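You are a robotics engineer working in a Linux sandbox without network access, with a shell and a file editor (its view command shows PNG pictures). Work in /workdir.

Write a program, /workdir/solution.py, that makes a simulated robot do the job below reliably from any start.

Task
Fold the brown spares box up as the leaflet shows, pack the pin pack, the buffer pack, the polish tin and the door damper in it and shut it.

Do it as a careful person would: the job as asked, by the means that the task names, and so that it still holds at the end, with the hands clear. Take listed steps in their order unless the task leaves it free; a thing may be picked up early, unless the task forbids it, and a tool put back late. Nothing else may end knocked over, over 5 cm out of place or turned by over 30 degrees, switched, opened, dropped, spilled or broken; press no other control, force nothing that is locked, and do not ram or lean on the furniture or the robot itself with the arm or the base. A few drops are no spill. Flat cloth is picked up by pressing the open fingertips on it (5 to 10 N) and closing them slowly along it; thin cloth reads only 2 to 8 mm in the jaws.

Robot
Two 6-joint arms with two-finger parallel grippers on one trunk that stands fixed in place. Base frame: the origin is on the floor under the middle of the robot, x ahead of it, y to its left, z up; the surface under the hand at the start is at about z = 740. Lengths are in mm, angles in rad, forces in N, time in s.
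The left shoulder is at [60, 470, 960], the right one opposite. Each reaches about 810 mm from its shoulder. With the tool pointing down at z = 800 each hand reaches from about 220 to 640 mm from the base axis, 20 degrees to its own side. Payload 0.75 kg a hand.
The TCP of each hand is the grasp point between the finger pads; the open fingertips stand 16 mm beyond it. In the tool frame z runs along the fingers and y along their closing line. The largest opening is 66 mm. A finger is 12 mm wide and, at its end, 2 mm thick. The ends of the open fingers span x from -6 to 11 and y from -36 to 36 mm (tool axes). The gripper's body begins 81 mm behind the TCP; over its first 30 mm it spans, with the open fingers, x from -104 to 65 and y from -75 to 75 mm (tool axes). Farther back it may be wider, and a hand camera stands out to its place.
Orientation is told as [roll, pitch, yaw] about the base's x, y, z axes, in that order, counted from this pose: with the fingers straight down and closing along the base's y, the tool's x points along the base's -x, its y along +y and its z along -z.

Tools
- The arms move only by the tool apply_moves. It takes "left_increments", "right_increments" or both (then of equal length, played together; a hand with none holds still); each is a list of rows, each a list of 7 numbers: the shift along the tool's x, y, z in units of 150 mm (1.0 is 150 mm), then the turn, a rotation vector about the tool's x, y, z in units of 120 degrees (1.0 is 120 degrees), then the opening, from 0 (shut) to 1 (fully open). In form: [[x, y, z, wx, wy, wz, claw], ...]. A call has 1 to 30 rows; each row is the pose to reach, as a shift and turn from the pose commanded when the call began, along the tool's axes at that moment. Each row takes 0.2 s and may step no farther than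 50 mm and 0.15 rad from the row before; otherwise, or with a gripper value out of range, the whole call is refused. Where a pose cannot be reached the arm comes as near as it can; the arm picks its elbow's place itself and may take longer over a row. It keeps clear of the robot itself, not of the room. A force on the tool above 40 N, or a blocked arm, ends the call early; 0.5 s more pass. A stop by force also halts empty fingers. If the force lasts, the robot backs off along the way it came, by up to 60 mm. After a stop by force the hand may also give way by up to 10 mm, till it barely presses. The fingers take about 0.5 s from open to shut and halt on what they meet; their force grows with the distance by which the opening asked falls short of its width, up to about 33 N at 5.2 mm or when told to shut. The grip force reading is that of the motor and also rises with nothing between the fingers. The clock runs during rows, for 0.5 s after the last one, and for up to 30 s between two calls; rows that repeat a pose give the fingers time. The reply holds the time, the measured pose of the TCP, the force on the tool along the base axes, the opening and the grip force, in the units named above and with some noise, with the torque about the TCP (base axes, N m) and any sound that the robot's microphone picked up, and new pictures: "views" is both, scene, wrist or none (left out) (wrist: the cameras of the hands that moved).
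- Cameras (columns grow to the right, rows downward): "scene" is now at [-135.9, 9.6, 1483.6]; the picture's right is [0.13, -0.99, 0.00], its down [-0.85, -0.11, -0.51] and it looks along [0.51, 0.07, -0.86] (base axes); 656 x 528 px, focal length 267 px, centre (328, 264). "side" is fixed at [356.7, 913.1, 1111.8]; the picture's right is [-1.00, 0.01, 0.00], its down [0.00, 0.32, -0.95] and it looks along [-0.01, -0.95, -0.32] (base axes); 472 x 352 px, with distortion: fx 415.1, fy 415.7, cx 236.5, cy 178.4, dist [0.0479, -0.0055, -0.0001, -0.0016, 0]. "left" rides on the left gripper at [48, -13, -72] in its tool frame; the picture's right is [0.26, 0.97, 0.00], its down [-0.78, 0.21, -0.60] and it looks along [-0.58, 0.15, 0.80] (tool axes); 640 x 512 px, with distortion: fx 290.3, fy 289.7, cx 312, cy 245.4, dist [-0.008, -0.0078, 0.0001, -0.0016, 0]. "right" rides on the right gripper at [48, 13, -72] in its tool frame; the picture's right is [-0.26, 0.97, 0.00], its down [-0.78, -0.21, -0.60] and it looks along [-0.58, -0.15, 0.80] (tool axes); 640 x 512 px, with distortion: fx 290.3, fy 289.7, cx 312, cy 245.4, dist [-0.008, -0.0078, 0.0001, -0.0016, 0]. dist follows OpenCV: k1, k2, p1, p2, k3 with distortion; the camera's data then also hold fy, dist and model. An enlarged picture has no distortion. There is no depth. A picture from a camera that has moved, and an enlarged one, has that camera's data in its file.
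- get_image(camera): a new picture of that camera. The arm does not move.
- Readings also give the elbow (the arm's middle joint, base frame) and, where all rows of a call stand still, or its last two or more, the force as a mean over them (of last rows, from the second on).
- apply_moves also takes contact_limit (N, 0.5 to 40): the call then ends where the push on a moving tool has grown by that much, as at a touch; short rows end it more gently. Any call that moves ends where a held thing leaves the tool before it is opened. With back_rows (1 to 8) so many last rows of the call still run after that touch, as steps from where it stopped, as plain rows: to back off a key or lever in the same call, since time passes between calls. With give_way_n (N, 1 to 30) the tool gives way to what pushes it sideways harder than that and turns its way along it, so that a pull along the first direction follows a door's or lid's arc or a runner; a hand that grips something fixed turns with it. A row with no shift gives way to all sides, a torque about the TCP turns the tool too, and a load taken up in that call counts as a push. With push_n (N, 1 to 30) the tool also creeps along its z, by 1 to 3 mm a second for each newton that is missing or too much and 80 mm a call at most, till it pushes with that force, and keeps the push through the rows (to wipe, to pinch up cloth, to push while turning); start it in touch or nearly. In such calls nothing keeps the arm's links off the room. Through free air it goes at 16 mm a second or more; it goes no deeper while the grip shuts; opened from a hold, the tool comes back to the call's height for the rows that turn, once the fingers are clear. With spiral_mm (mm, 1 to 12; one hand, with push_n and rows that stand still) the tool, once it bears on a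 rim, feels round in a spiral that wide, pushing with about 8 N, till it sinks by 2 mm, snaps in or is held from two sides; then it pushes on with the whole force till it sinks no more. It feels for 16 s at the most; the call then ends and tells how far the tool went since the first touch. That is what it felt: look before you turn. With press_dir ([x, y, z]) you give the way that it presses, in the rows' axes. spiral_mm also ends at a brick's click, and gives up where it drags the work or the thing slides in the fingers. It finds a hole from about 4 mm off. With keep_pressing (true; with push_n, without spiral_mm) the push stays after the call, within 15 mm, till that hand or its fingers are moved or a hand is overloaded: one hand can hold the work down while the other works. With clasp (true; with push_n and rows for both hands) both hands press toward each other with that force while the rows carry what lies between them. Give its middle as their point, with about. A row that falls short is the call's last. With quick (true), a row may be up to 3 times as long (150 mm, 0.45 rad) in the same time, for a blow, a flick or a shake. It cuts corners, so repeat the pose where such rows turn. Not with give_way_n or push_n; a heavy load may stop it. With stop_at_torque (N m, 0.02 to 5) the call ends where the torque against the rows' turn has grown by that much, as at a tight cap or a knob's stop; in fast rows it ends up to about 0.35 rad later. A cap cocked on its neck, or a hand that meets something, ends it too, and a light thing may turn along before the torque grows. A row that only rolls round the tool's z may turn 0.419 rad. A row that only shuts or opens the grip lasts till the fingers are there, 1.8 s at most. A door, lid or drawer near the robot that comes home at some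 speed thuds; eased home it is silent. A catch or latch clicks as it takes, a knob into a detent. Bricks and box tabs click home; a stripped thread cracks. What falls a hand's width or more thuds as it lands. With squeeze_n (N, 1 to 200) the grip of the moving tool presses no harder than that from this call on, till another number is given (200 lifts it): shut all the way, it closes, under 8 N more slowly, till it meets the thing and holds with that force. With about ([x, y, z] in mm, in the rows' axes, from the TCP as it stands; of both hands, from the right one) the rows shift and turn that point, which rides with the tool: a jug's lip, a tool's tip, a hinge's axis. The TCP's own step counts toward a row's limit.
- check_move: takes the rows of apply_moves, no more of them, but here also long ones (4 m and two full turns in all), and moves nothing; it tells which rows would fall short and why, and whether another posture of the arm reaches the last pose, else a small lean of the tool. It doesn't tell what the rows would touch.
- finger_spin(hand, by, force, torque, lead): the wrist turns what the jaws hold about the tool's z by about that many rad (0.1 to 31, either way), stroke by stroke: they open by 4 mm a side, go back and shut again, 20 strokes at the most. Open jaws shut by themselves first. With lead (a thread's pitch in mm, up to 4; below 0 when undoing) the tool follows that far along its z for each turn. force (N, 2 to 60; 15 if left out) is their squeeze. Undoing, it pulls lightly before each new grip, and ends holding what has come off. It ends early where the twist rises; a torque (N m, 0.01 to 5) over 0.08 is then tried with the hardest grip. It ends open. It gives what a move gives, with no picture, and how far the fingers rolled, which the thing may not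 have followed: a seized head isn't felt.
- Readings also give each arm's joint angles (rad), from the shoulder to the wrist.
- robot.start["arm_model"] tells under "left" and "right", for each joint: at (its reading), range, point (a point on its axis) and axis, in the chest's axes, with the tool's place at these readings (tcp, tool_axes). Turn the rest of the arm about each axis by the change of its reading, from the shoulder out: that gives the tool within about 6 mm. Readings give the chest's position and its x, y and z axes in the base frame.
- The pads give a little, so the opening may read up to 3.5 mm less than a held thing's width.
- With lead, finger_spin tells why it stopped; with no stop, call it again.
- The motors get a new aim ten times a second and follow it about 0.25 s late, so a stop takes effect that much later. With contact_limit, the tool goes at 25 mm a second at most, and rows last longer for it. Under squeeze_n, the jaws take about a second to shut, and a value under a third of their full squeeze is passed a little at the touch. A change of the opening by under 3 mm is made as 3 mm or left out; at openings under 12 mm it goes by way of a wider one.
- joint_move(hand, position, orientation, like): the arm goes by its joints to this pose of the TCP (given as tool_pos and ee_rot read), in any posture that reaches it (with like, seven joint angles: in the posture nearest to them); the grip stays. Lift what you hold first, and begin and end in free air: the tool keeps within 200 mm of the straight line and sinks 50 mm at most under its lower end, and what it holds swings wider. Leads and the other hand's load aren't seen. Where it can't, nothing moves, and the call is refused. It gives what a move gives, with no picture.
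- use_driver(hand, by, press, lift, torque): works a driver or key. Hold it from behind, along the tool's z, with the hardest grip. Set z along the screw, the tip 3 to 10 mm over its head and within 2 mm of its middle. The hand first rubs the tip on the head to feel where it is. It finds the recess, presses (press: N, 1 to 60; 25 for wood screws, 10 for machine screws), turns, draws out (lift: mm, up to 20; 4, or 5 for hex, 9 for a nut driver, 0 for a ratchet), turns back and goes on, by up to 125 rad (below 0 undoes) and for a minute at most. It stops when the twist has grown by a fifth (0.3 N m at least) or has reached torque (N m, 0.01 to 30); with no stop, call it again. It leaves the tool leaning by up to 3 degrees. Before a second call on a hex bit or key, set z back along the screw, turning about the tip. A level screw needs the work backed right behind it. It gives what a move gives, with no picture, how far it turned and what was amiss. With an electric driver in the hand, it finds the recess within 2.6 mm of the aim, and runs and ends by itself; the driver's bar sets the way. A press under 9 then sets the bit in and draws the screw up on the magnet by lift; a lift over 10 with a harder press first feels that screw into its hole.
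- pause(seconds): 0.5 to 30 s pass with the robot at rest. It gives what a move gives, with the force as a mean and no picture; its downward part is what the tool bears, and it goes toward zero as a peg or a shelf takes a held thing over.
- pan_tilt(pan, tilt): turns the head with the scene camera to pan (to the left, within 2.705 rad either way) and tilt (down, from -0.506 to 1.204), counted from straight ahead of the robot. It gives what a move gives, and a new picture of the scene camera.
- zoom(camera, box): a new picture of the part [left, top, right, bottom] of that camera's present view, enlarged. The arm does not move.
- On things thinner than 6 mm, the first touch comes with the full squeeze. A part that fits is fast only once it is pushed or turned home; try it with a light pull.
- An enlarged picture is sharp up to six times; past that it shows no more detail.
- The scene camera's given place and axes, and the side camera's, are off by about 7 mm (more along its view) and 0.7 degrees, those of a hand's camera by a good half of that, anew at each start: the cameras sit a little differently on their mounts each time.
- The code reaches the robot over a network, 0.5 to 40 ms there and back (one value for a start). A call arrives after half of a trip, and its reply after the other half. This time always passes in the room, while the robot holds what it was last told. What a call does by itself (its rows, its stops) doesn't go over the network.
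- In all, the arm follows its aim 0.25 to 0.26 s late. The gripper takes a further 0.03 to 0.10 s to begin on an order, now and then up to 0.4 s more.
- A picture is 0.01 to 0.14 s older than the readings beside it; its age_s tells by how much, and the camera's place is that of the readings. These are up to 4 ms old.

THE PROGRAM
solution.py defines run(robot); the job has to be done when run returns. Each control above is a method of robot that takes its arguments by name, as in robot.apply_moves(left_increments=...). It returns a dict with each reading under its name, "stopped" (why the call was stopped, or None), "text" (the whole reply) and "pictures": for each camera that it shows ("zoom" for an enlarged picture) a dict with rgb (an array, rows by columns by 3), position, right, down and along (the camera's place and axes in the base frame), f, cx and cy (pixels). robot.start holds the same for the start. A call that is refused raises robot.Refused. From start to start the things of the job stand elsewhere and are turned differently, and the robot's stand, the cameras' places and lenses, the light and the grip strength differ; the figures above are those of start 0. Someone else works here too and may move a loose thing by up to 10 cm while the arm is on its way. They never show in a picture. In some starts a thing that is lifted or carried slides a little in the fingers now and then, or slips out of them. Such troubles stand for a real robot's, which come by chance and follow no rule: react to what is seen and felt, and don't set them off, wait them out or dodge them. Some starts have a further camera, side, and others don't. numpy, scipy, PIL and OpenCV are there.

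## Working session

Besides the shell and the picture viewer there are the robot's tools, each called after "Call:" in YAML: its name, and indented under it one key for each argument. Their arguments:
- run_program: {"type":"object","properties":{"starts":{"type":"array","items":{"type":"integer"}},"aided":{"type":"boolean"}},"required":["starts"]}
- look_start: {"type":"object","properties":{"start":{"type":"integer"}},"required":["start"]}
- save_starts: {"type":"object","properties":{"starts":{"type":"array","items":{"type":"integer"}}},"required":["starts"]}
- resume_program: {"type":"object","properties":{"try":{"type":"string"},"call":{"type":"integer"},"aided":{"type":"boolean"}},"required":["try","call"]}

Start 0 reads:
time: 0.0
left_tool_pos: [418.8, 323.5, 1011.6]
left_ee_rot: [0.005, 0.009, -0.002]
left_wrist_force: [0.3, 0.4, -0.2]
left_moment: [0.0, 0.0, -0.02]
left_width: 66.0
left_grip_force: 0.1
left_joint angles: [0.389, 0.112, 0.0, 1.593, -0.002, 1.449, 0.387]
left_elbow: [146.1, 435.1, 1252.0]
right_tool_pos: [289.5, 5.2, 944.9]
right_ee_rot: [-0.014, 0.005, 0.002]
right_wrist_force: [-0.1, -0.3, 0.3]
right_moment: [-0.02, -0.03, -0.01]
right_width: 66.0
right_grip_force: 0.1
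right_joint angles: [1.121, 0.66, 0.0, 0.963, 0.0, 1.532, 1.119]
right_elbow: [159.9, -262.1, 1160.0]
chest position: [-0.0, -0.2, 960.0]
chest axes: [[1.0, 0.0, 0.0], [0.0, 1.0, 0.0], [0.0, 0.0, 1.0]]
head pan, tilt: [0.134, 1.033]
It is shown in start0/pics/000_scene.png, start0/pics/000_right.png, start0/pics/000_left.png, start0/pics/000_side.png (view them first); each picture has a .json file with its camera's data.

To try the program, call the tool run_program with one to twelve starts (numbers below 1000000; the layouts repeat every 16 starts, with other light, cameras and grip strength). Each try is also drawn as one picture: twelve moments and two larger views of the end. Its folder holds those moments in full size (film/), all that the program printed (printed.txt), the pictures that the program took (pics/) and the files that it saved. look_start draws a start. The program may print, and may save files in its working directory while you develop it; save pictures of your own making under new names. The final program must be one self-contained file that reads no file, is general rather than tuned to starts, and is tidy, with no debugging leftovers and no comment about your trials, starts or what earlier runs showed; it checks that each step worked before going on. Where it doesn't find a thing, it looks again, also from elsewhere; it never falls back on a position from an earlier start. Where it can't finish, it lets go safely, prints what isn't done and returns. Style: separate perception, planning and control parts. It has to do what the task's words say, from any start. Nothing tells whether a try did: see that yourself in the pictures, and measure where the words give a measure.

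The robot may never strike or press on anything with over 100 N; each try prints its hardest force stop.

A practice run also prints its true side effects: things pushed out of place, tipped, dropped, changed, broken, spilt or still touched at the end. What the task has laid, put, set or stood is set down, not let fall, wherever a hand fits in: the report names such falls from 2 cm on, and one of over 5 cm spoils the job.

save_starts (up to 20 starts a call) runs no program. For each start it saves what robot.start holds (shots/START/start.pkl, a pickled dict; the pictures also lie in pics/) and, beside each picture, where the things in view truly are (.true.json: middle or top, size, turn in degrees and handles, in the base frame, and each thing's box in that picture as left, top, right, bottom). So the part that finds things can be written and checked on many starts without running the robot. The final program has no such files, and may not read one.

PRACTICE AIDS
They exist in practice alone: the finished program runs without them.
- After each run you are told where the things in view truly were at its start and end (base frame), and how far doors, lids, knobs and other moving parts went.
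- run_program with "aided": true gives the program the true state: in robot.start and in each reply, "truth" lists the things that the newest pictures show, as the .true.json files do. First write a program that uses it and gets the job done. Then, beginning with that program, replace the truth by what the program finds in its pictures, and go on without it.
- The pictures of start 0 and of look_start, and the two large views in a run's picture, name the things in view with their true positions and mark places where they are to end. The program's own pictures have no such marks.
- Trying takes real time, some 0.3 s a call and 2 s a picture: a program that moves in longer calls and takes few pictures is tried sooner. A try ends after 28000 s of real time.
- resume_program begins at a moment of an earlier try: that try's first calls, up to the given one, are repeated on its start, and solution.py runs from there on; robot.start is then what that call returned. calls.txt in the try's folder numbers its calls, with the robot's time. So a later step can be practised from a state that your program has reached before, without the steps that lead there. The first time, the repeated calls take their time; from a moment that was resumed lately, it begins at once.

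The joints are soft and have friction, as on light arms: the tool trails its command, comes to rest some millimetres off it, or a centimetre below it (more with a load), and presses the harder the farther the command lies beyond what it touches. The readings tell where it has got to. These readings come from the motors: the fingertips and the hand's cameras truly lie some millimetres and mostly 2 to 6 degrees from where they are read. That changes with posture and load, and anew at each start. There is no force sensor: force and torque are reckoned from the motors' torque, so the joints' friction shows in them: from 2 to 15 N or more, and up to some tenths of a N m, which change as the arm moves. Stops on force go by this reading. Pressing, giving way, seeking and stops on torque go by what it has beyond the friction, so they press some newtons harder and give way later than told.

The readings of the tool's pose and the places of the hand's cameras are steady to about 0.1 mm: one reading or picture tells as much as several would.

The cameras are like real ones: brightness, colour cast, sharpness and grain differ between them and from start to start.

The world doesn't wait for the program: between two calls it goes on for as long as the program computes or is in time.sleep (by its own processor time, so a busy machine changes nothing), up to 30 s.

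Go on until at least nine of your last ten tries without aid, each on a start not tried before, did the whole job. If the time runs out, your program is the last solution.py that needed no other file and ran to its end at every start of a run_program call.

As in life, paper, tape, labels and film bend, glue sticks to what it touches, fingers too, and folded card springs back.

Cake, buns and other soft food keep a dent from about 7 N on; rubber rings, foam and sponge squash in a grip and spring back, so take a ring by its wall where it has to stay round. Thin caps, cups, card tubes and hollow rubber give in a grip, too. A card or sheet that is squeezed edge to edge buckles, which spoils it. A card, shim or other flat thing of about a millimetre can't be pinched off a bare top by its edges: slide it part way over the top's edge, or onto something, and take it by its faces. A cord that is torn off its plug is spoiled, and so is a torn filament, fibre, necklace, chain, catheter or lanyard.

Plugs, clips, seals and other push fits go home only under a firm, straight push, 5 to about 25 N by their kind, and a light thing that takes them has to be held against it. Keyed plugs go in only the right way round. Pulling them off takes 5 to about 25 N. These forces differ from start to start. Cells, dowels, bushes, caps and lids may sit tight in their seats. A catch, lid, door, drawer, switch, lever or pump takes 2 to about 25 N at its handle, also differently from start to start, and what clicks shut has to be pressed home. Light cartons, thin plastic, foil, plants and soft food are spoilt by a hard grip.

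```bash
cd /workdir; ls -laR . | head -50; cat start0/pics/*.json; nproc; free -g; python3 -c "import sys, numpy, scipy, cv2, PIL; print(sys.version, numpy.__version__, scipy.__version__, cv2.__version__, PIL.__version__)"
```

```text
.:
total 16
drwxr-xr-x  4 agent agent 4096 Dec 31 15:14 .
drwxr-xr-x 22 root  root  4096 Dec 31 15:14 ..
drwxr-xr-x  2 agent agent 4096 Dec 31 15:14 pics
drwxr-xr-x  3 agent agent 4096 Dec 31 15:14 start0

./pics:
total 8
drwxr-xr-x 2 agent agent 4096 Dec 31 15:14 .
drwxr-xr-x 4 agent agent 4096 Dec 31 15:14 ..

./start0:
total 12
drwxr-xr-x 3 agent agent 4096 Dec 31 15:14 .
drwxr-xr-x 4 agent agent 4096 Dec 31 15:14 ..
drwxr-xr-x 2 agent agent 4096 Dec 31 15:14 pics

./start0/pics:
total 1660
drwxr-xr-x 2 agent agent   4096 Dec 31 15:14 .
drwxr-xr-x 3 agent agent   4096 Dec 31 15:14 ..
-rw-r--r-- 1 agent agent    274 Jan  1  1970 000_left.json
-rw-r--r-- 1 agent agent 457520 Jan  1  1970 000_left.png
-rw-r--r-- 1 agent agent    275 Jan  1  1970 000_right.json
-rw-r--r-- 1 agent agent 390859 Jan  1  1970 000_right.png
-rw-r--r-- 1 agent agent    195 Jan  1  1970 000_scene.json
-rw-r--r-- 1 agent agent 552566 Jan  1  1970 000_scene.png
-rw-r--r-- 1 agent agent    275 Jan  1  1970 000_side.json
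-rw-r--r-- 1 agent agent 266705 Jan  1  1970 000_side.png
{"position": [372.1, 309.5, 1084.6], "right": [-0.2548, 0.967, 0.0086], "down": [0.7818, 0.2007, 0.5902], "along": [0.5691, 0.1571, -0.8072], "f": 290.3, "cx": 312.0, "cy": 245.4, "fy": 289.7, "dist": [-0.008, -0.0078, 0.0001, -0.0016, 0], "model": "radial", "age_s": 0.032}{"position": [242.0, 18.5, 1018.0], "right": [0.2544, 0.967, -0.0138], "down": [0.7799, -0.1967, 0.5942], "along": [0.5719, -0.1619, -0.8042], "f": 290.3, "cx": 312.0, "cy": 245.4, "fy": 289.7, "dist": [-0.008, -0.0078, 0.0001, -0.0016, 0], "model": "radial", "age_s": 0.023}{"position": [-135.9, 9.6, 1483.6], "right": [0.1334, -0.9911, 0.0], "down": [-0.8511, -0.1146, -0.5124], "along": [0.5078, 0.0684, -0.8587], "f": 266.7, "cx": 328.0, "cy": 264.0, "age_s": 0.032}{"position": [356.7, 913.1, 1111.8], "right": [-0.9999, 0.0149, 0.0], "down": [0.0048, 0.3205, -0.9473], "along": [-0.0141, -0.9471, -0.3205], "f": 415.1, "cx": 236.5, "cy": 178.4, "fy": 415.7, "dist": [0.0479, -0.0055, -0.0001, -0.0016, 0], "model": "radial", "age_s": 0.04}2
               total        used        free      shared  buff/cache   available
Mem:               3           0           3           0           0           3
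Swap:              0           0           0
3.13.15 (main, Aug  5 2026, 12:25:43) [GCC 15.3.0] 2.3.5 1.16.1 4.12.0 12.3.0
```

View /workdir/start0/pics/000_scene.png

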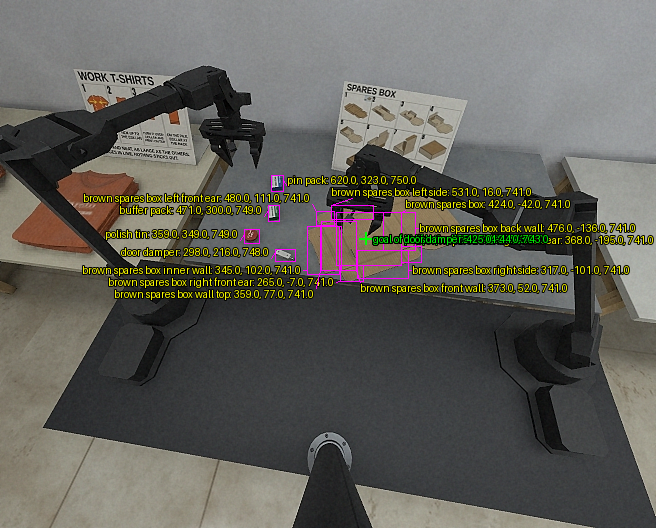

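View /workdir/start0/pics/000_right.png

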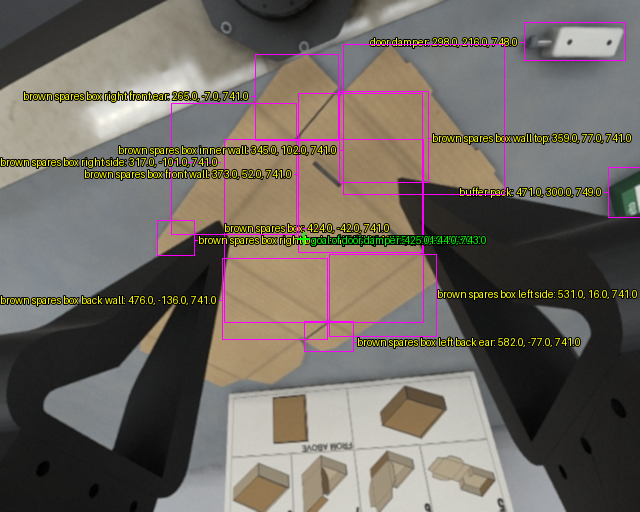

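View /workdir/start0/pics/000_left.png

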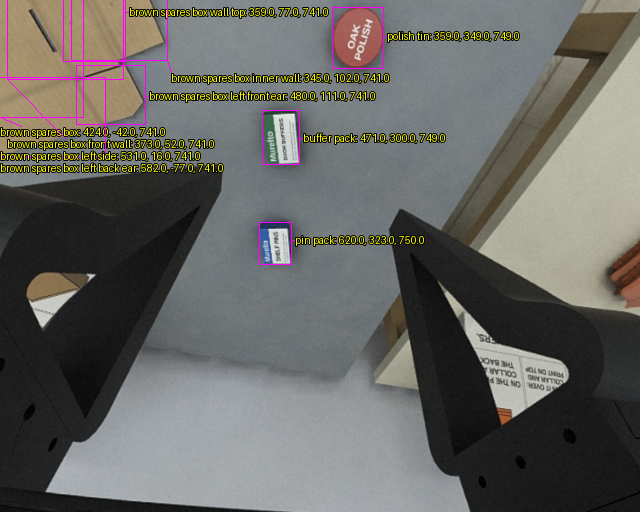

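View /workdir/start0/pics/000_side.png

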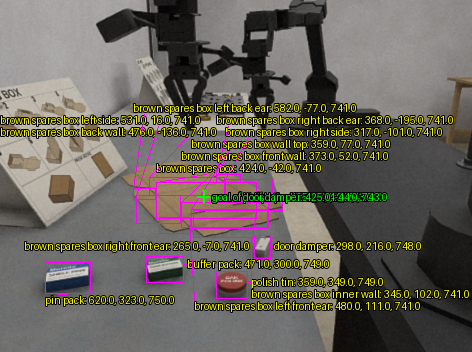

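Call:
save_starts:
  starts: [0,1,2,3,4,5,6,7,8,9,10,11,12,13,14,15]

```text
shots/0: start.pkl, pics/000_scene.true.json, pics/000_right.true.json, pics/000_left.true.json, pics/000_side.true.json
shots/1: start.pkl, pics/000_scene.true.json, pics/000_right.true.json, pics/000_left.true.json, pics/000_side.true.json
shots/2: start.pkl, pics/000_scene.true.json, pics/000_right.true.json, pics/000_left.true.json, pics/000_side.true.json
shots/3: start.pkl, pics/000_scene.true.json, pics/000_right.true.json, pics/000_left.true.json, pics/000_side.true.json
shots/4: start.pkl, pics/000_scene.true.json, pics/000_right.true.json, pics/000_left.true.json, pics/000_side.true.json
shots/5: start.pkl, pics/000_scene.true.json, pics/000_right.true.json, pics/000_left.true.json, pics/000_side.true.json
shots/6: start.pkl, pics/000_scene.true.json, pics/000_right.true.json, pics/000_left.true.json, pics/000_side.true.json
shots/7: start.pkl, pics/000_scene.true.json, pics/000_right.true.json, pics/000_left.true.json, pics/000_side.true.json
shots/8: start.pkl, pics/000_scene.true.json, pics/000_right.true.json, pics/000_left.true.json, pics/000_side.true.json
shots/9: start.pkl, pics/000_scene.true.json, pics/000_right.true.json, pics/000_left.true.json, pics/000_side.true.json
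shots/10: start.pkl, pics/000_scene.true.json, pics/000_right.true.json, pics/000_left.true.json, pics/000_side.true.json
shots/11: start.pkl, pics/000_scene.true.json, pics/000_right.true.json, pics/000_left.true.json, pics/000_side.true.json
shots/12: start.pkl, pics/000_scene.true.json, pics/000_right.true.json, pics/000_left.true.json, pics/000_side.true.json
shots/13: start.pkl, pics/000_scene.true.json, pics/000_right.true.json, pics/000_left.true.json, pics/000_side.true.json
shots/14: start.pkl, pics/000_scene.true.json, pics/000_right.true.json, pics/000_left.true.json, pics/000_side.true.json
shots/15: start.pkl, pics/000_scene.true.json, pics/000_right.true.json, pics/000_left.true.json, pics/000_side.true.json
```

```bash
cd /workdir; ls shots/0 shots/0/pics; cat shots/0/pics/000_scene.true.json; echo; python3 -c "
import pickle
d=pickle.load(open('shots/0/start.pkl','rb'))
for k,v in d.items():
    if k=='pictures':
        for kk,vv in v.items(): print(kk,{a:(b if a!='rgb' else b.shape) for a,b in vv.items()})
    else: print(k,':',v)
"
```

```text
shots/0:
pics
start.pkl

shots/0/pics:
000_left.json
000_left.png
000_left.true.json
000_right.json
000_right.png
000_right.true.json
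000_scene.json
000_scene.png
000_scene.true.json
000_side.json
000_side.png
000_side.true.json
{"time_s": 0.0, "things": [{"name": "brown spares box", "centre": [424.0, -42.0, 741.0], "size": [193.0, 163.0, 3.0], "yaw": -151.0, "tilt": 0, "foot_top_z": [740.0, 743.0], "box": [336, 212, 401, 265]}, {"name": "pin pack", "centre": [620.0, 323.0, 750.0], "size": [62.0, 40.0, 20.0], "yaw": -163.0, "tilt": 0, "foot_top_z": [740.0, 760.0], "box": [271, 175, 283, 191]}, {"name": "brown spares box inside", "top": [425.0, -44.0, 743.0], "size": [166.0, 126.0], "yaw": -151.0}, {"name": "buffer pack", "centre": [471.0, 300.0, 749.0], "size": [55.0, 36.0, 18.0], "yaw": -161.0, "tilt": 0, "foot_top_z": [740.0, 758.0], "box": [268, 205, 279, 221]}, {"name": "polish tin", "centre": [359.0, 349.0, 749.0], "size": [47.0, 47.0, 19.0], "yaw": -180.0, "tilt": 0, "foot_top_z": [740.0, 759.0], "box": [244, 229, 259, 243]}, {"name": "door damper", "centre": [298.0, 216.0, 748.0], "size": [69.0, 20.0, 17.0], "yaw": -108.0, "tilt": 0, "foot_top_z": [740.0, 757.0], "box": [275, 249, 295, 261]}, {"name": "brown spares box right front ear", "centre": [265.0, -7.0, 741.0], "handles": [[258.0, 15.0, 741.0]], "moves": "turns", "axis": [0.88, 0.48, 0.0], "pivot": [279.0, -33.0, 741.0], "now": -0.0, "shut_open": [90.0, 0.0], "box": [340, 265, 363, 281]}, {"name": "brown spares box front wall", "centre": [373.0, 52.0, 741.0], "moves": "turns", "axis": [0.88, 0.48, 0.0], "pivot": [385.0, 29.0, 741.0], "now": -0.0, "shut_open": [90.0, 0.0], "box": [321, 221, 356, 270]}, {"name": "brown spares box wall top", "centre": [359.0, 77.0, 741.0], "moves": "turns", "axis": [0.88, 0.48, 0.0], "pivot": [360.0, 74.0, 741.0], "now": -0.0, "shut_open": [90.0, 0.0], "box": [320, 226, 341, 270]}, {"name": "brown spares box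 right side", "centre": [317.0, -101.0, 741.0], "moves": "turns", "axis": [-0.48, 0.88, 0.0], "pivot": [339.0, -89.0, 741.0], "now": 0.0, "shut_open": [90.0, 0.0], "box": [357, 250, 408, 278]}, {"name": "brown spares box inner wall", "centre": [345.0, 102.0, 741.0], "handles": [[337.0, 117.0, 741.0]], "moves": "turns", "axis": [0.88, 0.48, 0.0], "pivot": [357.0, 80.0, 741.0], "now": -0.0, "shut_open": [90.0, 0.0], "box": [307, 226, 339, 274]}, {"name": "brown spares box right back ear", "centre": [368.0, -195.0, 741.0], "handles": [[383.0, -212.0, 741.0]], "moves": "turns", "axis": [-0.88, -0.48, 0.0], "pivot": [354.0, -170.0, 741.0], "now": 0.0, "shut_open": [90.0, 0.0], "box": [401, 246, 421, 262]}, {"name": "brown spares box left front ear", "centre": [480.0, 111.0, 741.0], "handles": [[460.0, 126.0, 741.0]], "moves": "turns", "axis": [0.88, 0.48, 0.0], "pivot": [494.0, 85.0, 741.0], "now": -0.0, "shut_open": [90.0, 0.0], "box": [316, 211, 334, 225]}, {"name": "brown spares box back wall", "centre": [476.0, -136.0, 741.0], "moves": "turns", "axis": [-0.88, -0.48, 0.0], "pivot": [463.0, -114.0, 741.0], "now": -0.0, "shut_open": [90.0, 0.0], "box": [383, 212, 415, 250]}, {"name": "brown spares box left side", "centre": [531.0, 16.0, 741.0], "moves": "turns", "axis": [0.48, -0.88, 0.0], "pivot": [509.0, 4.0, 741.0], "now": 0.0, "shut_open": [90.0, 0.0], "box": [331, 205, 373, 219]}, {"name": "brown spares box left back ear", "centre": [582.0, -77.0, 741.0], "handles": [[584.0, -101.0, 741.0]], "moves": "turns", "axis": [-0.88, -0.48, 0.0], "pivot": [569.0, -52.0, 741.0], "now": 0.0, "shut_open": [90.0, 0.0]}]}
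stopped : None
text : time: 0.0
left_tool_pos: [418.8, 323.5, 1011.6]
left_ee_rot: [0.005, 0.009, -0.002]
left_wrist_force: [0.3, 0.4, -0.2]
left_moment: [0.0, 0.0, -0.02]
left_width: 66.0
left_grip_force: 0.1
left_joint angles: [0.389, 0.112, 0.0, 1.593, -0.002, 1.449, 0.387]
left_elbow: [146.1, 435.1, 1252.0]
right_tool_pos: [289.5, 5.2, 944.9]
right_ee_rot: [-0.014, 0.005, 0.002]
right_wrist_force: [-0.1, -0.3, 0.3]
right_moment: [-0.02, -0.03, -0.01]
right_width: 66.0
right_grip_force: 0.1
right_joint angles: [1.121, 0.66, 0.0, 0.963, 0.0, 1.532, 1.119]
right_elbow: [159.9, -262.1, 1160.0]
chest position: [-0.0, -0.2, 960.0]
chest axes: [[1.0, 0.0, 0.0], [0.0, 1.0, 0.0], [0.0, 0.0, 1.0]]
head pan, tilt: [0.134, 1.033]
time : 0.0
left_tool_pos : [418.8, 323.5, 1011.6]
left_ee_rot : [0.005, 0.009, -0.002]
left_wrist_force : [0.3, 0.4, -0.2]
left_moment : [0.0, 0.0, -0.02]
left_width : 66.0
left_grip_force : 0.1
left_joint angles : [0.389, 0.112, 0.0, 1.593, -0.002, 1.449, 0.387]
left_elbow : [146.1, 435.1, 1252.0]
right_tool_pos : [289.5, 5.2, 944.9]
right_ee_rot : [-0.014, 0.005, 0.002]
right_wrist_force : [-0.1, -0.3, 0.3]
right_moment : [-0.02, -0.03, -0.01]
right_width : 66.0
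right_grip_force : 0.1
right_joint angles : [1.121, 0.66, 0.0, 0.963, 0.0, 1.532, 1.119]
right_elbow : [159.9, -262.1, 1160.0]
chest position : [-0.0, -0.2, 960.0]
chest axes : [[1.0, 0.0, 0.0], [0.0, 1.0, 0.0], [0.0, 0.0, 1.0]]
head pan, tilt : [0.134, 1.033]
scene {'position': array([-135.9,    9.6, 1483.6]), 'right': array([ 0.1334, -0.9911,  0.    ]), 'down': array([-0.8511, -0.1146, -0.5124]), 'along': array([ 0.5078,  0.0684, -0.8587]), 'f': 266.7, 'cx': 328.0, 'cy': 264.0, 'age_s': 0.032, 'rgb': (528, 656, 3)}
right {'position': array([ 242. ,   18.5, 1018. ]), 'right': array([ 0.2544,  0.967 , -0.0138]), 'down': array([ 0.7799, -0.1967,  0.5942]), 'along': array([ 0.5719, -0.1619, -0.8042]), 'f': 290.3, 'cx': 312.0, 'cy': 245.4, 'fy': 289.7, 'dist': array([-0.008 , -0.0078,  0.0001, -0.0016,  0.    ]), 'model': 'radial', 'age_s': 0.023, 'rgb': (512, 640, 3)}
left {'position': array([ 372.1,  309.5, 1084.6]), 'right': array([-0.2548,  0.967 ,  0.0086]), 'down': array([0.7818, 0.2007, 0.5902]), 'along': array([ 0.5691,  0.1571, -0.8072]), 'f': 290.3, 'cx': 312.0, 'cy': 245.4, 'fy': 289.7, 'dist': array([-0.008 , -0.0078,  0.0001, -0.0016,  0.    ]), 'model': 'radial', 'age_s': 0.032, 'rgb': (512, 640, 3)}
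side {'position': array([ 356.7,  913.1, 1111.8]), 'right': array([-0.9999,  0.0149,  0.    ]), 'down': array([ 0.0048,  0.3205, -0.9473]), 'along': array([-0.0141, -0.9471, -0.3205]), 'f': 415.1, 'cx': 236.5, 'cy': 178.4, 'fy': 415.7, 'dist': array([ 0.0479, -0.0055, -0.0001, -0.0016,  0.    ]), 'model': 'radial', 'age_s': 0.04, 'rgb': (352, 472, 3)}
arm_model : {'left': {'at': [0.38868, 0.111, 0.0, 1.59383, -0.00157, 1.44793, 0.38711], 'range': [[-3.05433, 3.05433], [-1.81514, 1.22173], [0.0, 0.0], [0.03491, 3.10669], [-3.05433, 3.05433], [-1.8326, 2.19911], [-3.05433, 3.05433]], 'point': [[60.0, 470.0, -48.0], [60.0, 470.0, 0.0], [60.0, 470.0, 0.0], [145.5, 435.0, 291.5], [329.0, 359.8, 264.8], [420.7, 322.3, 251.4], [419.6, 322.9, 146.7]], 'axis': [[0.0, 0.0, -1.0], [0.379, 0.9254, 0.0], [0.0, 0.0, 0.0], [0.379, 0.9254, 0.0], [-0.9171, 0.3756, 0.1338], [0.3792, 0.9253, 0.0016], [0.0099, -0.0058, 0.9999]], 'slides': [False, False, False, False, False, False, False], 'tcp': [418.8, 323.4, 51.7], 'tool_axes': [[-1.0, 0.001, 0.0091], [0.001, 1.0, 0.0058], [-0.0091, 0.0058, -0.9999]]}, 'right': {'at': [1.12137, 0.66026, 0.0, 0.96377, 0.00017, 1.5324, 1.11841], 'range': [[-3.05433, 3.05433], [-1.81514, 1.22173], [0.0, 0.0], [0.03491, 3.10669], [-3.05433, 3.05433], [-1.8326, 2.19911], [-3.05433, 3.05433]], 'point': [[60.0, -470.0, -48.0], [60.0, -470.0, 0.0], [60.0, -470.0, 0.0], [160.4, -261.9, 200.4], [247.2, -82.0, 189.8], [290.5, 7.9, 184.5], [289.9, 6.5, 79.8]], 'axis': [[0.0, 0.0, 1.0], [-0.9007, 0.4345, 0.0], [0.0, 0.0, 0.0], [-0.9007, 0.4345, 0.0], [0.4339, 0.8994, -0.0531], [-0.9007, 0.4345, 0.0002], [-0.0066, -0.0131, -0.9999]], 'slides': [False, False, False, False, False, False, False], 'tcp': [289.3, 5.3, -15.2], 'tool_axes': [[-1.0, -0.0021, 0.0058], [-0.0022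, 0.9999, -0.0131], [-0.0058, -0.0131, -0.9999]]}}
```

```bash
cd /workdir; python3 -c "
import json,glob,pickle
for s in range(16):
    T={}
    for f in glob.glob(f'shots/{s}/pics/*.true.json'):
        for t in json.load(open(f))['things']: T[t['name']]=t
    d=pickle.load(open(f'shots/{s}/start.pkl','rb'))
    print('---',s, list(d['pictures'].keys()), d['left_tool_pos'], d['right_tool_pos'], d['chest position'], d['head pan, tilt'])
    for n,t in T.items():
        if 'size' in t: print('   ',n,t.get('centre',t.get('top')),t['size'],t['yaw'],t.get('foot_top_z'))
    print('    parts', [n.replace('brown spares box ','') for n,t in T.items() if 'size' not in t])
"
python3 -c "
from PIL import Image
W=Image.new('RGB',(656*3,528*2))
for k in range(3):
  for i in range(6):
    s=k*6+i
    if s<16: W.paste(Image.open(f'/workdir/shots/{s}/pics/000_scene.png'),((i%3)*656,(i//3)*528))
  W.save(f'/tmp/m{k}.png')
"
```

```text
--- 0 ['scene', 'right', 'left', 'side'] [418.8, 323.5, 1011.6] [289.5, 5.2, 944.9] [-0.0, -0.2, 960.0] [0.134, 1.033]
    brown spares box [424.0, -42.0, 741.0] [193.0, 163.0, 3.0] -151.0 [740.0, 743.0]
    pin pack [620.0, 323.0, 750.0] [62.0, 40.0, 20.0] -163.0 [740.0, 760.0]
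    brown spares box inside [425.0, -44.0, 743.0] [166.0, 126.0] -151.0 None
    buffer pack [471.0, 300.0, 749.0] [55.0, 36.0, 18.0] -161.0 [740.0, 758.0]
    polish tin [359.0, 349.0, 749.0] [47.0, 47.0, 19.0] -180.0 [740.0, 759.0]
    door damper [298.0, 216.0, 748.0] [69.0, 20.0, 17.0] -108.0 [740.0, 757.0]
    parts ['right front ear', 'front wall', 'wall top', 'right side', 'inner wall', 'right back ear', 'left front ear', 'back wall', 'left side', 'left back ear']
--- 1 ['scene', 'right', 'left', 'side'] [386.7, 214.1, 989.4] [384.6, -164.4, 971.0] [0.1, 0.1, 960.0] [0.147, 0.803]
    brown spares box [428.0, -180.0, 741.0] [193.0, 163.0, 3.0] 144.0 [740.0, 743.0]
    pin pack [264.0, 53.0, 750.0] [62.0, 40.0, 20.0] 93.0 [740.0, 760.0]
    brown spares box inside [427.0, -182.0, 743.0] [166.0, 126.0] 144.0 None
    buffer pack [455.0, 206.0, 749.0] [55.0, 36.0, 18.0] -80.0 [740.0, 758.0]
    polish tin [558.0, 123.0, 749.0] [47.0, 47.0, 19.0] 39.0 [740.0, 759.0]
    door damper [317.0, 166.0, 748.0] [69.0, 20.0, 17.0] -116.0 [740.0, 757.0]
    parts ['right side', 'back wall', 'right back ear', 'front wall', 'right front ear', 'wall top', 'left side', 'inner wall', 'left back ear', 'lid']
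--- 2 ['scene', 'right', 'left', 'side'] [303.6, 181.6, 1071.8] [286.9, -40.7, 1049.5] [0.1, -0.0, 959.7] [-0.052, 0.874]
    brown spares box [350.0, -142.0, 741.0] [193.0, 163.0, 3.0] 154.0 [740.0, 743.0]
    pin pack [330.0, 299.0, 750.0] [62.0, 40.0, 20.0] -95.0 [740.0, 760.0]
    brown spares box inside [349.0, -143.0, 743.0] [166.0, 126.0] 154.0 None
    buffer pack [385.0, 211.0, 749.0] [55.0, 36.0, 18.0] 172.0 [740.0, 758.0]
    polish tin [567.0, 201.0, 749.0] [47.0, 47.0, 19.0] -142.0 [740.0, 759.0]
    door damper [501.0, 111.0, 748.0] [69.0, 20.0, 17.0] -82.0 [740.0, 757.0]
    parts ['right front ear', 'right side', 'front wall', 'wall top', 'inner wall', 'right back ear', 'back wall', 'left front ear', 'left side', 'right lid wing']
--- 3 ['scene', 'right', 'left', 'side'] [274.9, 93.6, 1072.6] [390.5, -264.4, 1016.8] [-0.2, -0.1, 960.1] [-0.391, 0.974]
    brown spares box [438.0, -248.0, 741.0] [193.0, 163.0, 3.0] 162.0 [740.0, 743.0]
    pin pack [305.0, 23.0, 750.0] [62.0, 40.0, 20.0] 34.0 [740.0, 760.0]
    brown spares box inside [437.0, -249.0, 743.0] [166.0, 126.0] 162.0 None
    buffer pack [573.0, 131.0, 749.0] [55.0, 36.0, 18.0] -164.0 [740.0, 758.0]
    polish tin [444.0, 21.0, 749.0] [47.0, 47.0, 19.0] 174.0 [740.0, 759.0]
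    door damper [626.0, -145.0, 748.0] [69.0, 20.0, 17.0] -61.0 [740.0, 757.0]
    parts ['back wall', 'right side', 'right back ear', 'front wall', 'right front ear', 'left side', 'wall top', 'left back ear', 'lid', 'right lid wing']
--- 4 ['scene', 'right', 'left', 'side'] [419.5, 335.7, 979.3] [354.0, -27.7, 1034.4] [0.1, -0.0, 960.1] [-0.037, 1.002]
    brown spares box [395.0, -44.0, 741.0] [193.0, 163.0, 3.0] 160.0 [740.0, 743.0]
    pin pack [475.0, 360.0, 750.0] [62.0, 40.0, 20.0] 58.0 [740.0, 760.0]
    brown spares box inside [394.0, -46.0, 743.0] [166.0, 126.0] 160.0 None
    buffer pack [547.0, 159.0, 749.0] [55.0, 36.0, 18.0] 21.0 [740.0, 758.0]
    polish tin [581.0, 347.0, 749.0] [47.0, 47.0, 19.0] -162.0 [740.0, 759.0]
    door damper [348.0, 187.0, 748.0] [69.0, 20.0, 17.0] -25.0 [740.0, 757.0]
    parts ['right side', 'front wall', 'back wall', 'right front ear', 'right back ear', 'wall top', 'inner wall', 'left side', 'left front ear', 'left back ear']
--- 5 ['scene', 'right', 'left', 'side'] [334.0, 118.1, 1003.3] [328.9, -130.3, 989.7] [0.3, 0.0, 959.9] [-0.068, 0.984]
    brown spares box [416.0, -169.0, 741.0] [193.0, 163.0, 3.0] -162.0 [740.0, 743.0]
    pin pack [567.0, 215.0, 750.0] [62.0, 40.0, 20.0] -64.0 [740.0, 760.0]
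    brown spares box inside [416.0, -171.0, 743.0] [166.0, 126.0] -162.0 None
    buffer pack [430.0, 109.0, 749.0] [55.0, 36.0, 18.0] -111.0 [740.0, 758.0]
    polish tin [561.0, 129.0, 749.0] [47.0, 47.0, 19.0] -4.0 [740.0, 759.0]
    door damper [598.0, 33.0, 748.0] [69.0, 20.0, 17.0] -105.0 [740.0, 757.0]
    parts ['right front ear', 'front wall', 'right side', 'wall top', 'inner wall', 'right back ear', 'back wall', 'left front ear', 'left side', 'left back ear']
--- 6 ['scene', 'right', 'left', 'side'] [269.6, 106.2, 1065.0] [320.8, -149.4, 1031.6] [0.2, -0.1, 960.1] [0.171, 1.023]
    brown spares box [442.0, -177.0, 741.0] [193.0, 163.0, 3.0] -175.0 [740.0, 743.0]
    pin pack [330.0, 127.0, 750.0] [62.0, 40.0, 20.0] -34.0 [740.0, 760.0]
    brown spares box inside [442.0, -179.0, 743.0] [166.0, 126.0] -175.0 None
    buffer pack [370.0, 229.0, 749.0] [55.0, 36.0, 18.0] -3.0 [740.0, 758.0]
    polish tin [556.0, 228.0, 749.0] [47.0, 47.0, 19.0] -139.0 [740.0, 759.0]
    door damper [444.0, 97.0, 748.0] [69.0, 20.0, 17.0] -21.0 [740.0, 757.0]
    parts ['right side', 'right front ear', 'front wall', 'right back ear', 'wall top', 'inner wall', 'back wall', 'left side', 'left front ear', 'right lid wing']
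--- 7 ['scene', 'right', 'left', 'side'] [455.0, 331.3, 1027.2] [286.1, -44.3, 1058.9] [-0.1, 0.2, 959.8] [0.236, 1.1]
    brown spares box [332.0, -94.0, 741.0] [193.0, 163.0, 3.0] 155.0 [740.0, 743.0]
    pin pack [526.0, 213.0, 750.0] [62.0, 40.0, 20.0] -97.0 [740.0, 760.0]
    brown spares box inside [331.0, -95.0, 743.0] [166.0, 126.0] 155.0 None
    buffer pack [553.0, 88.0, 749.0] [55.0, 36.0, 18.0] 89.0 [740.0, 758.0]
    polish tin [321.0, 257.0, 749.0] [47.0, 47.0, 19.0] 172.0 [740.0, 759.0]
    door damper [534.0, 323.0, 748.0] [69.0, 20.0, 17.0] -114.0 [740.0, 757.0]
    parts ['right side', 'right front ear', 'front wall', 'wall top', 'right back ear', 'back wall', 'inner wall', 'left side', 'left front ear', 'left back ear']
--- 8 ['scene', 'right', 'left', 'side'] [332.0, 123.5, 1032.8] [446.2, -290.3, 995.3] [0.1, 0.2, 959.9] [0.145, 0.812]
    brown spares box [430.0, -203.0, 741.0] [193.0, 163.0, 3.0] -177.0 [740.0, 743.0]
    pin pack [457.0, 81.0, 750.0] [62.0, 40.0, 20.0] 163.0 [740.0, 760.0]
    brown spares box inside [430.0, -205.0, 743.0] [166.0, 126.0] -177.0 None
    buffer pack [469.0, 182.0, 749.0] [55.0, 36.0, 18.0] -78.0 [740.0, 758.0]
    polish tin [637.0, -112.0, 749.0] [47.0, 47.0, 19.0] 63.0 [740.0, 759.0]
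    door damper [536.0, 138.0, 748.0] [69.0, 20.0, 17.0] 78.0 [740.0, 757.0]
    parts ['back wall', 'left back ear', 'lid', 'right back ear', 'left side', 'left lid wing', 'right side', 'right lid wing', 'front wall', 'lid flap']
--- 9 ['scene', 'right', 'left', 'side'] [273.6, 96.4, 1062.9] [391.2, -251.9, 998.0] [0.1, -0.0, 960.1] [-0.215, 0.946]
    brown spares box [332.0, -210.0, 741.0] [193.0, 163.0, 3.0] 175.0 [740.0, 743.0]
    pin pack [388.0, 84.0, 750.0] [62.0, 40.0, 20.0] 62.0 [740.0, 760.0]
    brown spares box inside [332.0, -212.0, 743.0] [166.0, 126.0] 175.0 None
    buffer pack [498.0, 112.0, 749.0] [55.0, 36.0, 18.0] -82.0 [740.0, 758.0]
    polish tin [290.0, 58.0, 749.0] [47.0, 47.0, 19.0] 53.0 [740.0, 759.0]
    door damper [589.0, 139.0, 748.0] [69.0, 20.0, 17.0] -64.0 [740.0, 757.0]
    leaflet [660.0, -185.0, 873.0] [420.0, 193.0, 265.0] -88.0 [740.0, 1005.0]
    parts ['left side', 'left back ear', 'back wall', 'left front ear', 'front wall', 'left lid wing', 'lid', 'wall top', 'right side']
--- 10 ['scene', 'right', 'left', 'side'] [353.4, 224.9, 1021.9] [335.7, -111.5, 990.7] [0.1, 0.0, 959.9] [0.094, 1.023]
    brown spares box [448.0, -102.0, 741.0] [193.0, 163.0, 3.0] 157.0 [740.0, 743.0]
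    pin pack [287.0, 77.0, 750.0] [62.0, 40.0, 20.0] 81.0 [740.0, 760.0]
    brown spares box inside [447.0, -103.0, 743.0] [166.0, 126.0] 157.0 None
    buffer pack [431.0, 196.0, 749.0] [55.0, 36.0, 18.0] 69.0 [740.0, 758.0]
    polish tin [577.0, 321.0, 749.0] [47.0, 47.0, 19.0] 71.0 [740.0, 759.0]
    door damper [509.0, 244.0, 748.0] [69.0, 20.0, 17.0] -96.0 [740.0, 757.0]
    parts ['right side', 'right back ear', 'back wall', 'right front ear', 'right lid wing', 'front wall', 'lid', 'wall top', 'left side', 'left back ear']
--- 11 ['scene', 'right', 'left', 'side'] [314.4, 334.4, 1073.4] [353.4, -7.8, 965.9] [0.2, -0.1, 960.0] [-0.056, 1.044]
    brown spares box [359.0, 10.0, 741.0] [193.0, 163.0, 3.0] 178.0 [740.0, 743.0]
    pin pack [294.0, 256.0, 750.0] [62.0, 40.0, 20.0] 78.0 [740.0, 760.0]
    brown spares box inside [359.0, 9.0, 743.0] [166.0, 126.0] 178.0 None
    buffer pack [474.0, 258.0, 749.0] [55.0, 36.0, 18.0] 151.0 [740.0, 758.0]
    polish tin [575.0, 207.0, 749.0] [47.0, 47.0, 19.0] -77.0 [740.0, 759.0]
    door damper [378.0, 284.0, 748.0] [69.0, 20.0, 17.0] -62.0 [740.0, 757.0]
    parts ['back wall', 'right side', 'front wall', 'left side', 'right back ear', 'wall top', 'left back ear', 'right front ear', 'left front ear', 'inner wall']
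--- 12 ['scene', 'right', 'left', 'side'] [386.0, 160.0, 982.0] [321.7, -148.8, 1037.5] [0.0, 0.2, 959.9] [-0.087, 0.916]
    brown spares box [315.0, -128.0, 741.0] [193.0, 163.0, 3.0] -149.0 [740.0, 743.0]
    pin pack [407.0, 131.0, 750.0] [62.0, 40.0, 20.0] -168.0 [740.0, 760.0]
    brown spares box inside [316.0, -130.0, 743.0] [166.0, 126.0] -149.0 None
    buffer pack [566.0, 53.0, 749.0] [55.0, 36.0, 18.0] -7.0 [740.0, 758.0]
    polish tin [222.0, 198.0, 749.0] [47.0, 47.0, 19.0] -74.0 [740.0, 759.0]
    door damper [309.0, 122.0, 748.0] [69.0, 20.0, 17.0] -154.0 [740.0, 757.0]
    parts ['left front ear', 'back wall', 'right side', 'inner wall', 'left side', 'wall top', 'front wall', 'right back ear', 'left back ear', 'right front ear']
--- 13 ['scene', 'right', 'left', 'side'] [310.6, 170.9, 1061.4] [375.1, -184.8, 1012.3] [-0.1, -0.0, 959.9] [-0.038, 1.084]
    brown spares box [437.0, -202.0, 741.0] [193.0, 163.0, 3.0] -163.0 [740.0, 743.0]
    pin pack [584.0, 97.0, 750.0] [62.0, 40.0, 20.0] -29.0 [740.0, 760.0]
    brown spares box inside [437.0, -204.0, 743.0] [166.0, 126.0] -163.0 None
    buffer pack [325.0, 53.0, 749.0] [55.0, 36.0, 18.0] -166.0 [740.0, 758.0]
    polish tin [408.0, 277.0, 749.0] [47.0, 47.0, 19.0] 101.0 [740.0, 759.0]
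    door damper [499.0, 204.0, 748.0] [69.0, 20.0, 17.0] -148.0 [740.0, 757.0]
    parts ['right side', 'front wall', 'right front ear', 'wall top', 'inner wall', 'back wall', 'right back ear', 'left side', 'left front ear', 'left back ear']
--- 14 ['scene', 'right', 'left', 'side'] [336.9, 109.3, 997.4] [362.5, -208.3, 1010.2] [-0.1, 0.1, 960.1] [0.014, 1.119]
    brown spares box [274.0, -219.0, 741.0] [193.0, 163.0, 3.0] 171.0 [740.0, 743.0]
    pin pack [258.0, 187.0, 750.0] [62.0, 40.0, 20.0] 56.0 [740.0, 760.0]
    brown spares box inside [273.0, -221.0, 743.0] [166.0, 126.0] 171.0 None
    buffer pack [333.0, 53.0, 749.0] [55.0, 36.0, 18.0] 57.0 [740.0, 758.0]
    polish tin [379.0, 201.0, 749.0] [47.0, 47.0, 19.0] -129.0 [740.0, 759.0]
    door damper [465.0, 9.0, 748.0] [69.0, 20.0, 17.0] 137.0 [740.0, 757.0]
    parts ['left side', 'left front ear', 'front wall', 'left back ear', 'wall top', 'inner wall', 'back wall', 'right side', 'right front ear', 'left lid wing']
--- 15 ['scene', 'right', 'left', 'side'] [347.4, 68.7, 1032.6] [368.5, -197.7, 1037.7] [0.1, -0.0, 960.1] [-0.045, 1.066]
    brown spares box [400.0, -226.0, 741.0] [193.0, 163.0, 3.0] -175.0 [740.0, 743.0]
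    pin pack [499.0, 120.0, 750.0] [62.0, 40.0, 20.0] -170.0 [740.0, 760.0]
    brown spares box inside [400.0, -228.0, 743.0] [166.0, 126.0] -175.0 None
    buffer pack [404.0, 95.0, 749.0] [55.0, 36.0, 18.0] 66.0 [740.0, 758.0]
    polish tin [538.0, 20.0, 749.0] [47.0, 47.0, 19.0] 140.0 [740.0, 759.0]
    door damper [277.0, 32.0, 748.0] [69.0, 20.0, 17.0] -40.0 [740.0, 757.0]
    parts ['front wall', 'right side', 'wall top', 'right front ear', 'inner wall', 'back wall', 'left side', 'right back ear', 'left front ear', 'left back ear']
```

View /tmp/m0.png

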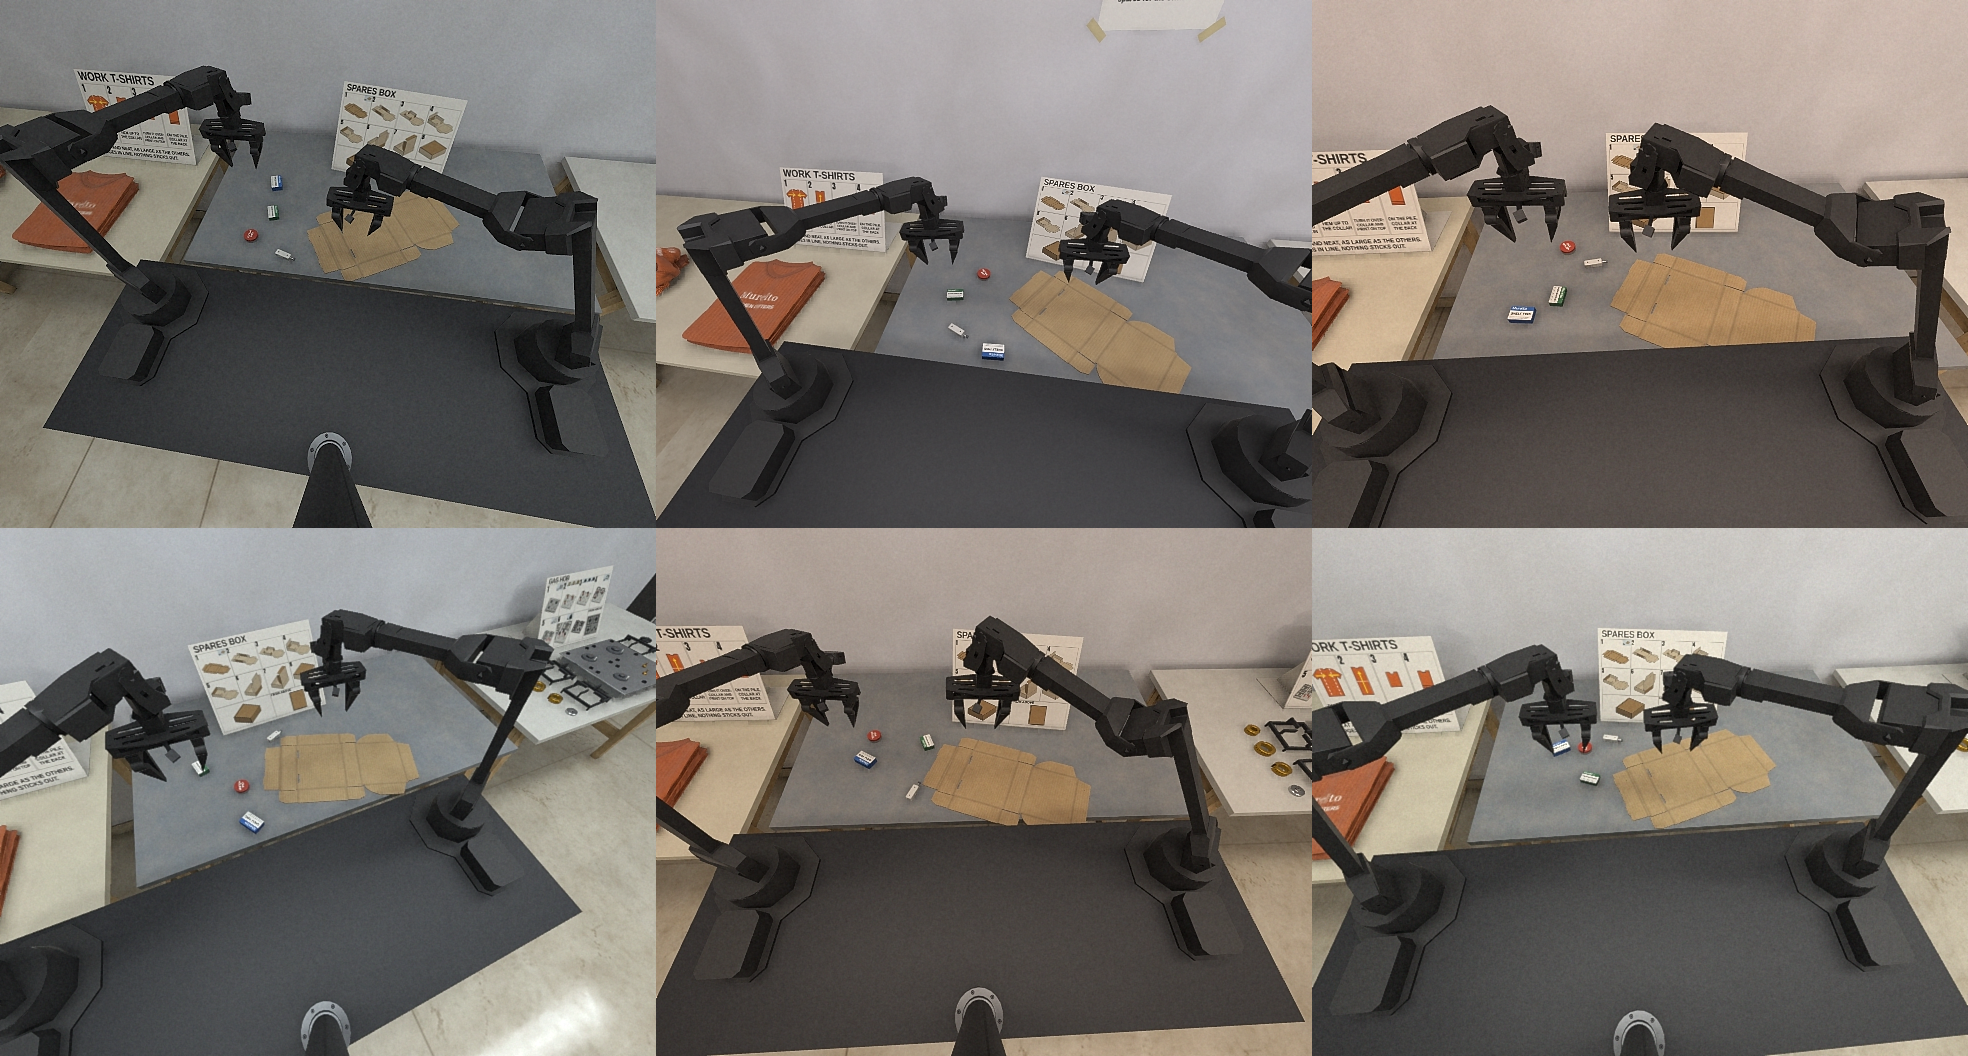

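```bash
cd /workdir; cat > solution.py <<'EOF'
import numpy as np, json
from PIL import Image
def run(robot):
    print(robot.start.keys())
    print(json.dumps(robot.start.get('truth')))
    r=robot.joint_move(hand='right', position=[350,-450,1050], orientation=[0,0,0])
    print(r['text'])
    print(r.keys())
    r=robot.joint_move(hand='left', position=[350,450,1050], orientation=[0,0,0])
    r=robot.pan_tilt(pan=0.0,tilt=0.75)
    print(r['text'])
    print(json.dumps(r.get('truth')))
    p=r['pictures']['scene']
    def proj(X):
        d=np.array(X)-p['position']; z=d@p['along']
        return p['cx']+p['f']*(d@p['right'])/z, p['cy']+p['f']*(d@p['down'])/z
    u,v=proj([740,-110,880])
    print(u,v)
    r=robot.zoom(camera='scene',box=[int(u-80),int(v-65),int(u+80),int(v+65)])
    print(r['text'], {k:(v if k!='rgb' else v.shape) for k,v in r['pictures']['zoom'].items()})
    for du in (-35,35):
        for dv in (-25,25):
            r=robot.zoom(camera='scene',box=[int(u+du-45),int(v+dv-36),int(u+du+45),int(v+dv+36)])
    u,v=proj([460,-110,740])
    r=robot.zoom(camera='scene',box=[int(u-100),int(v-80),int(u+100),int(v+80)])
    print(json.dumps(r.get('truth')))
EOF
```

```text
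(no output)
```

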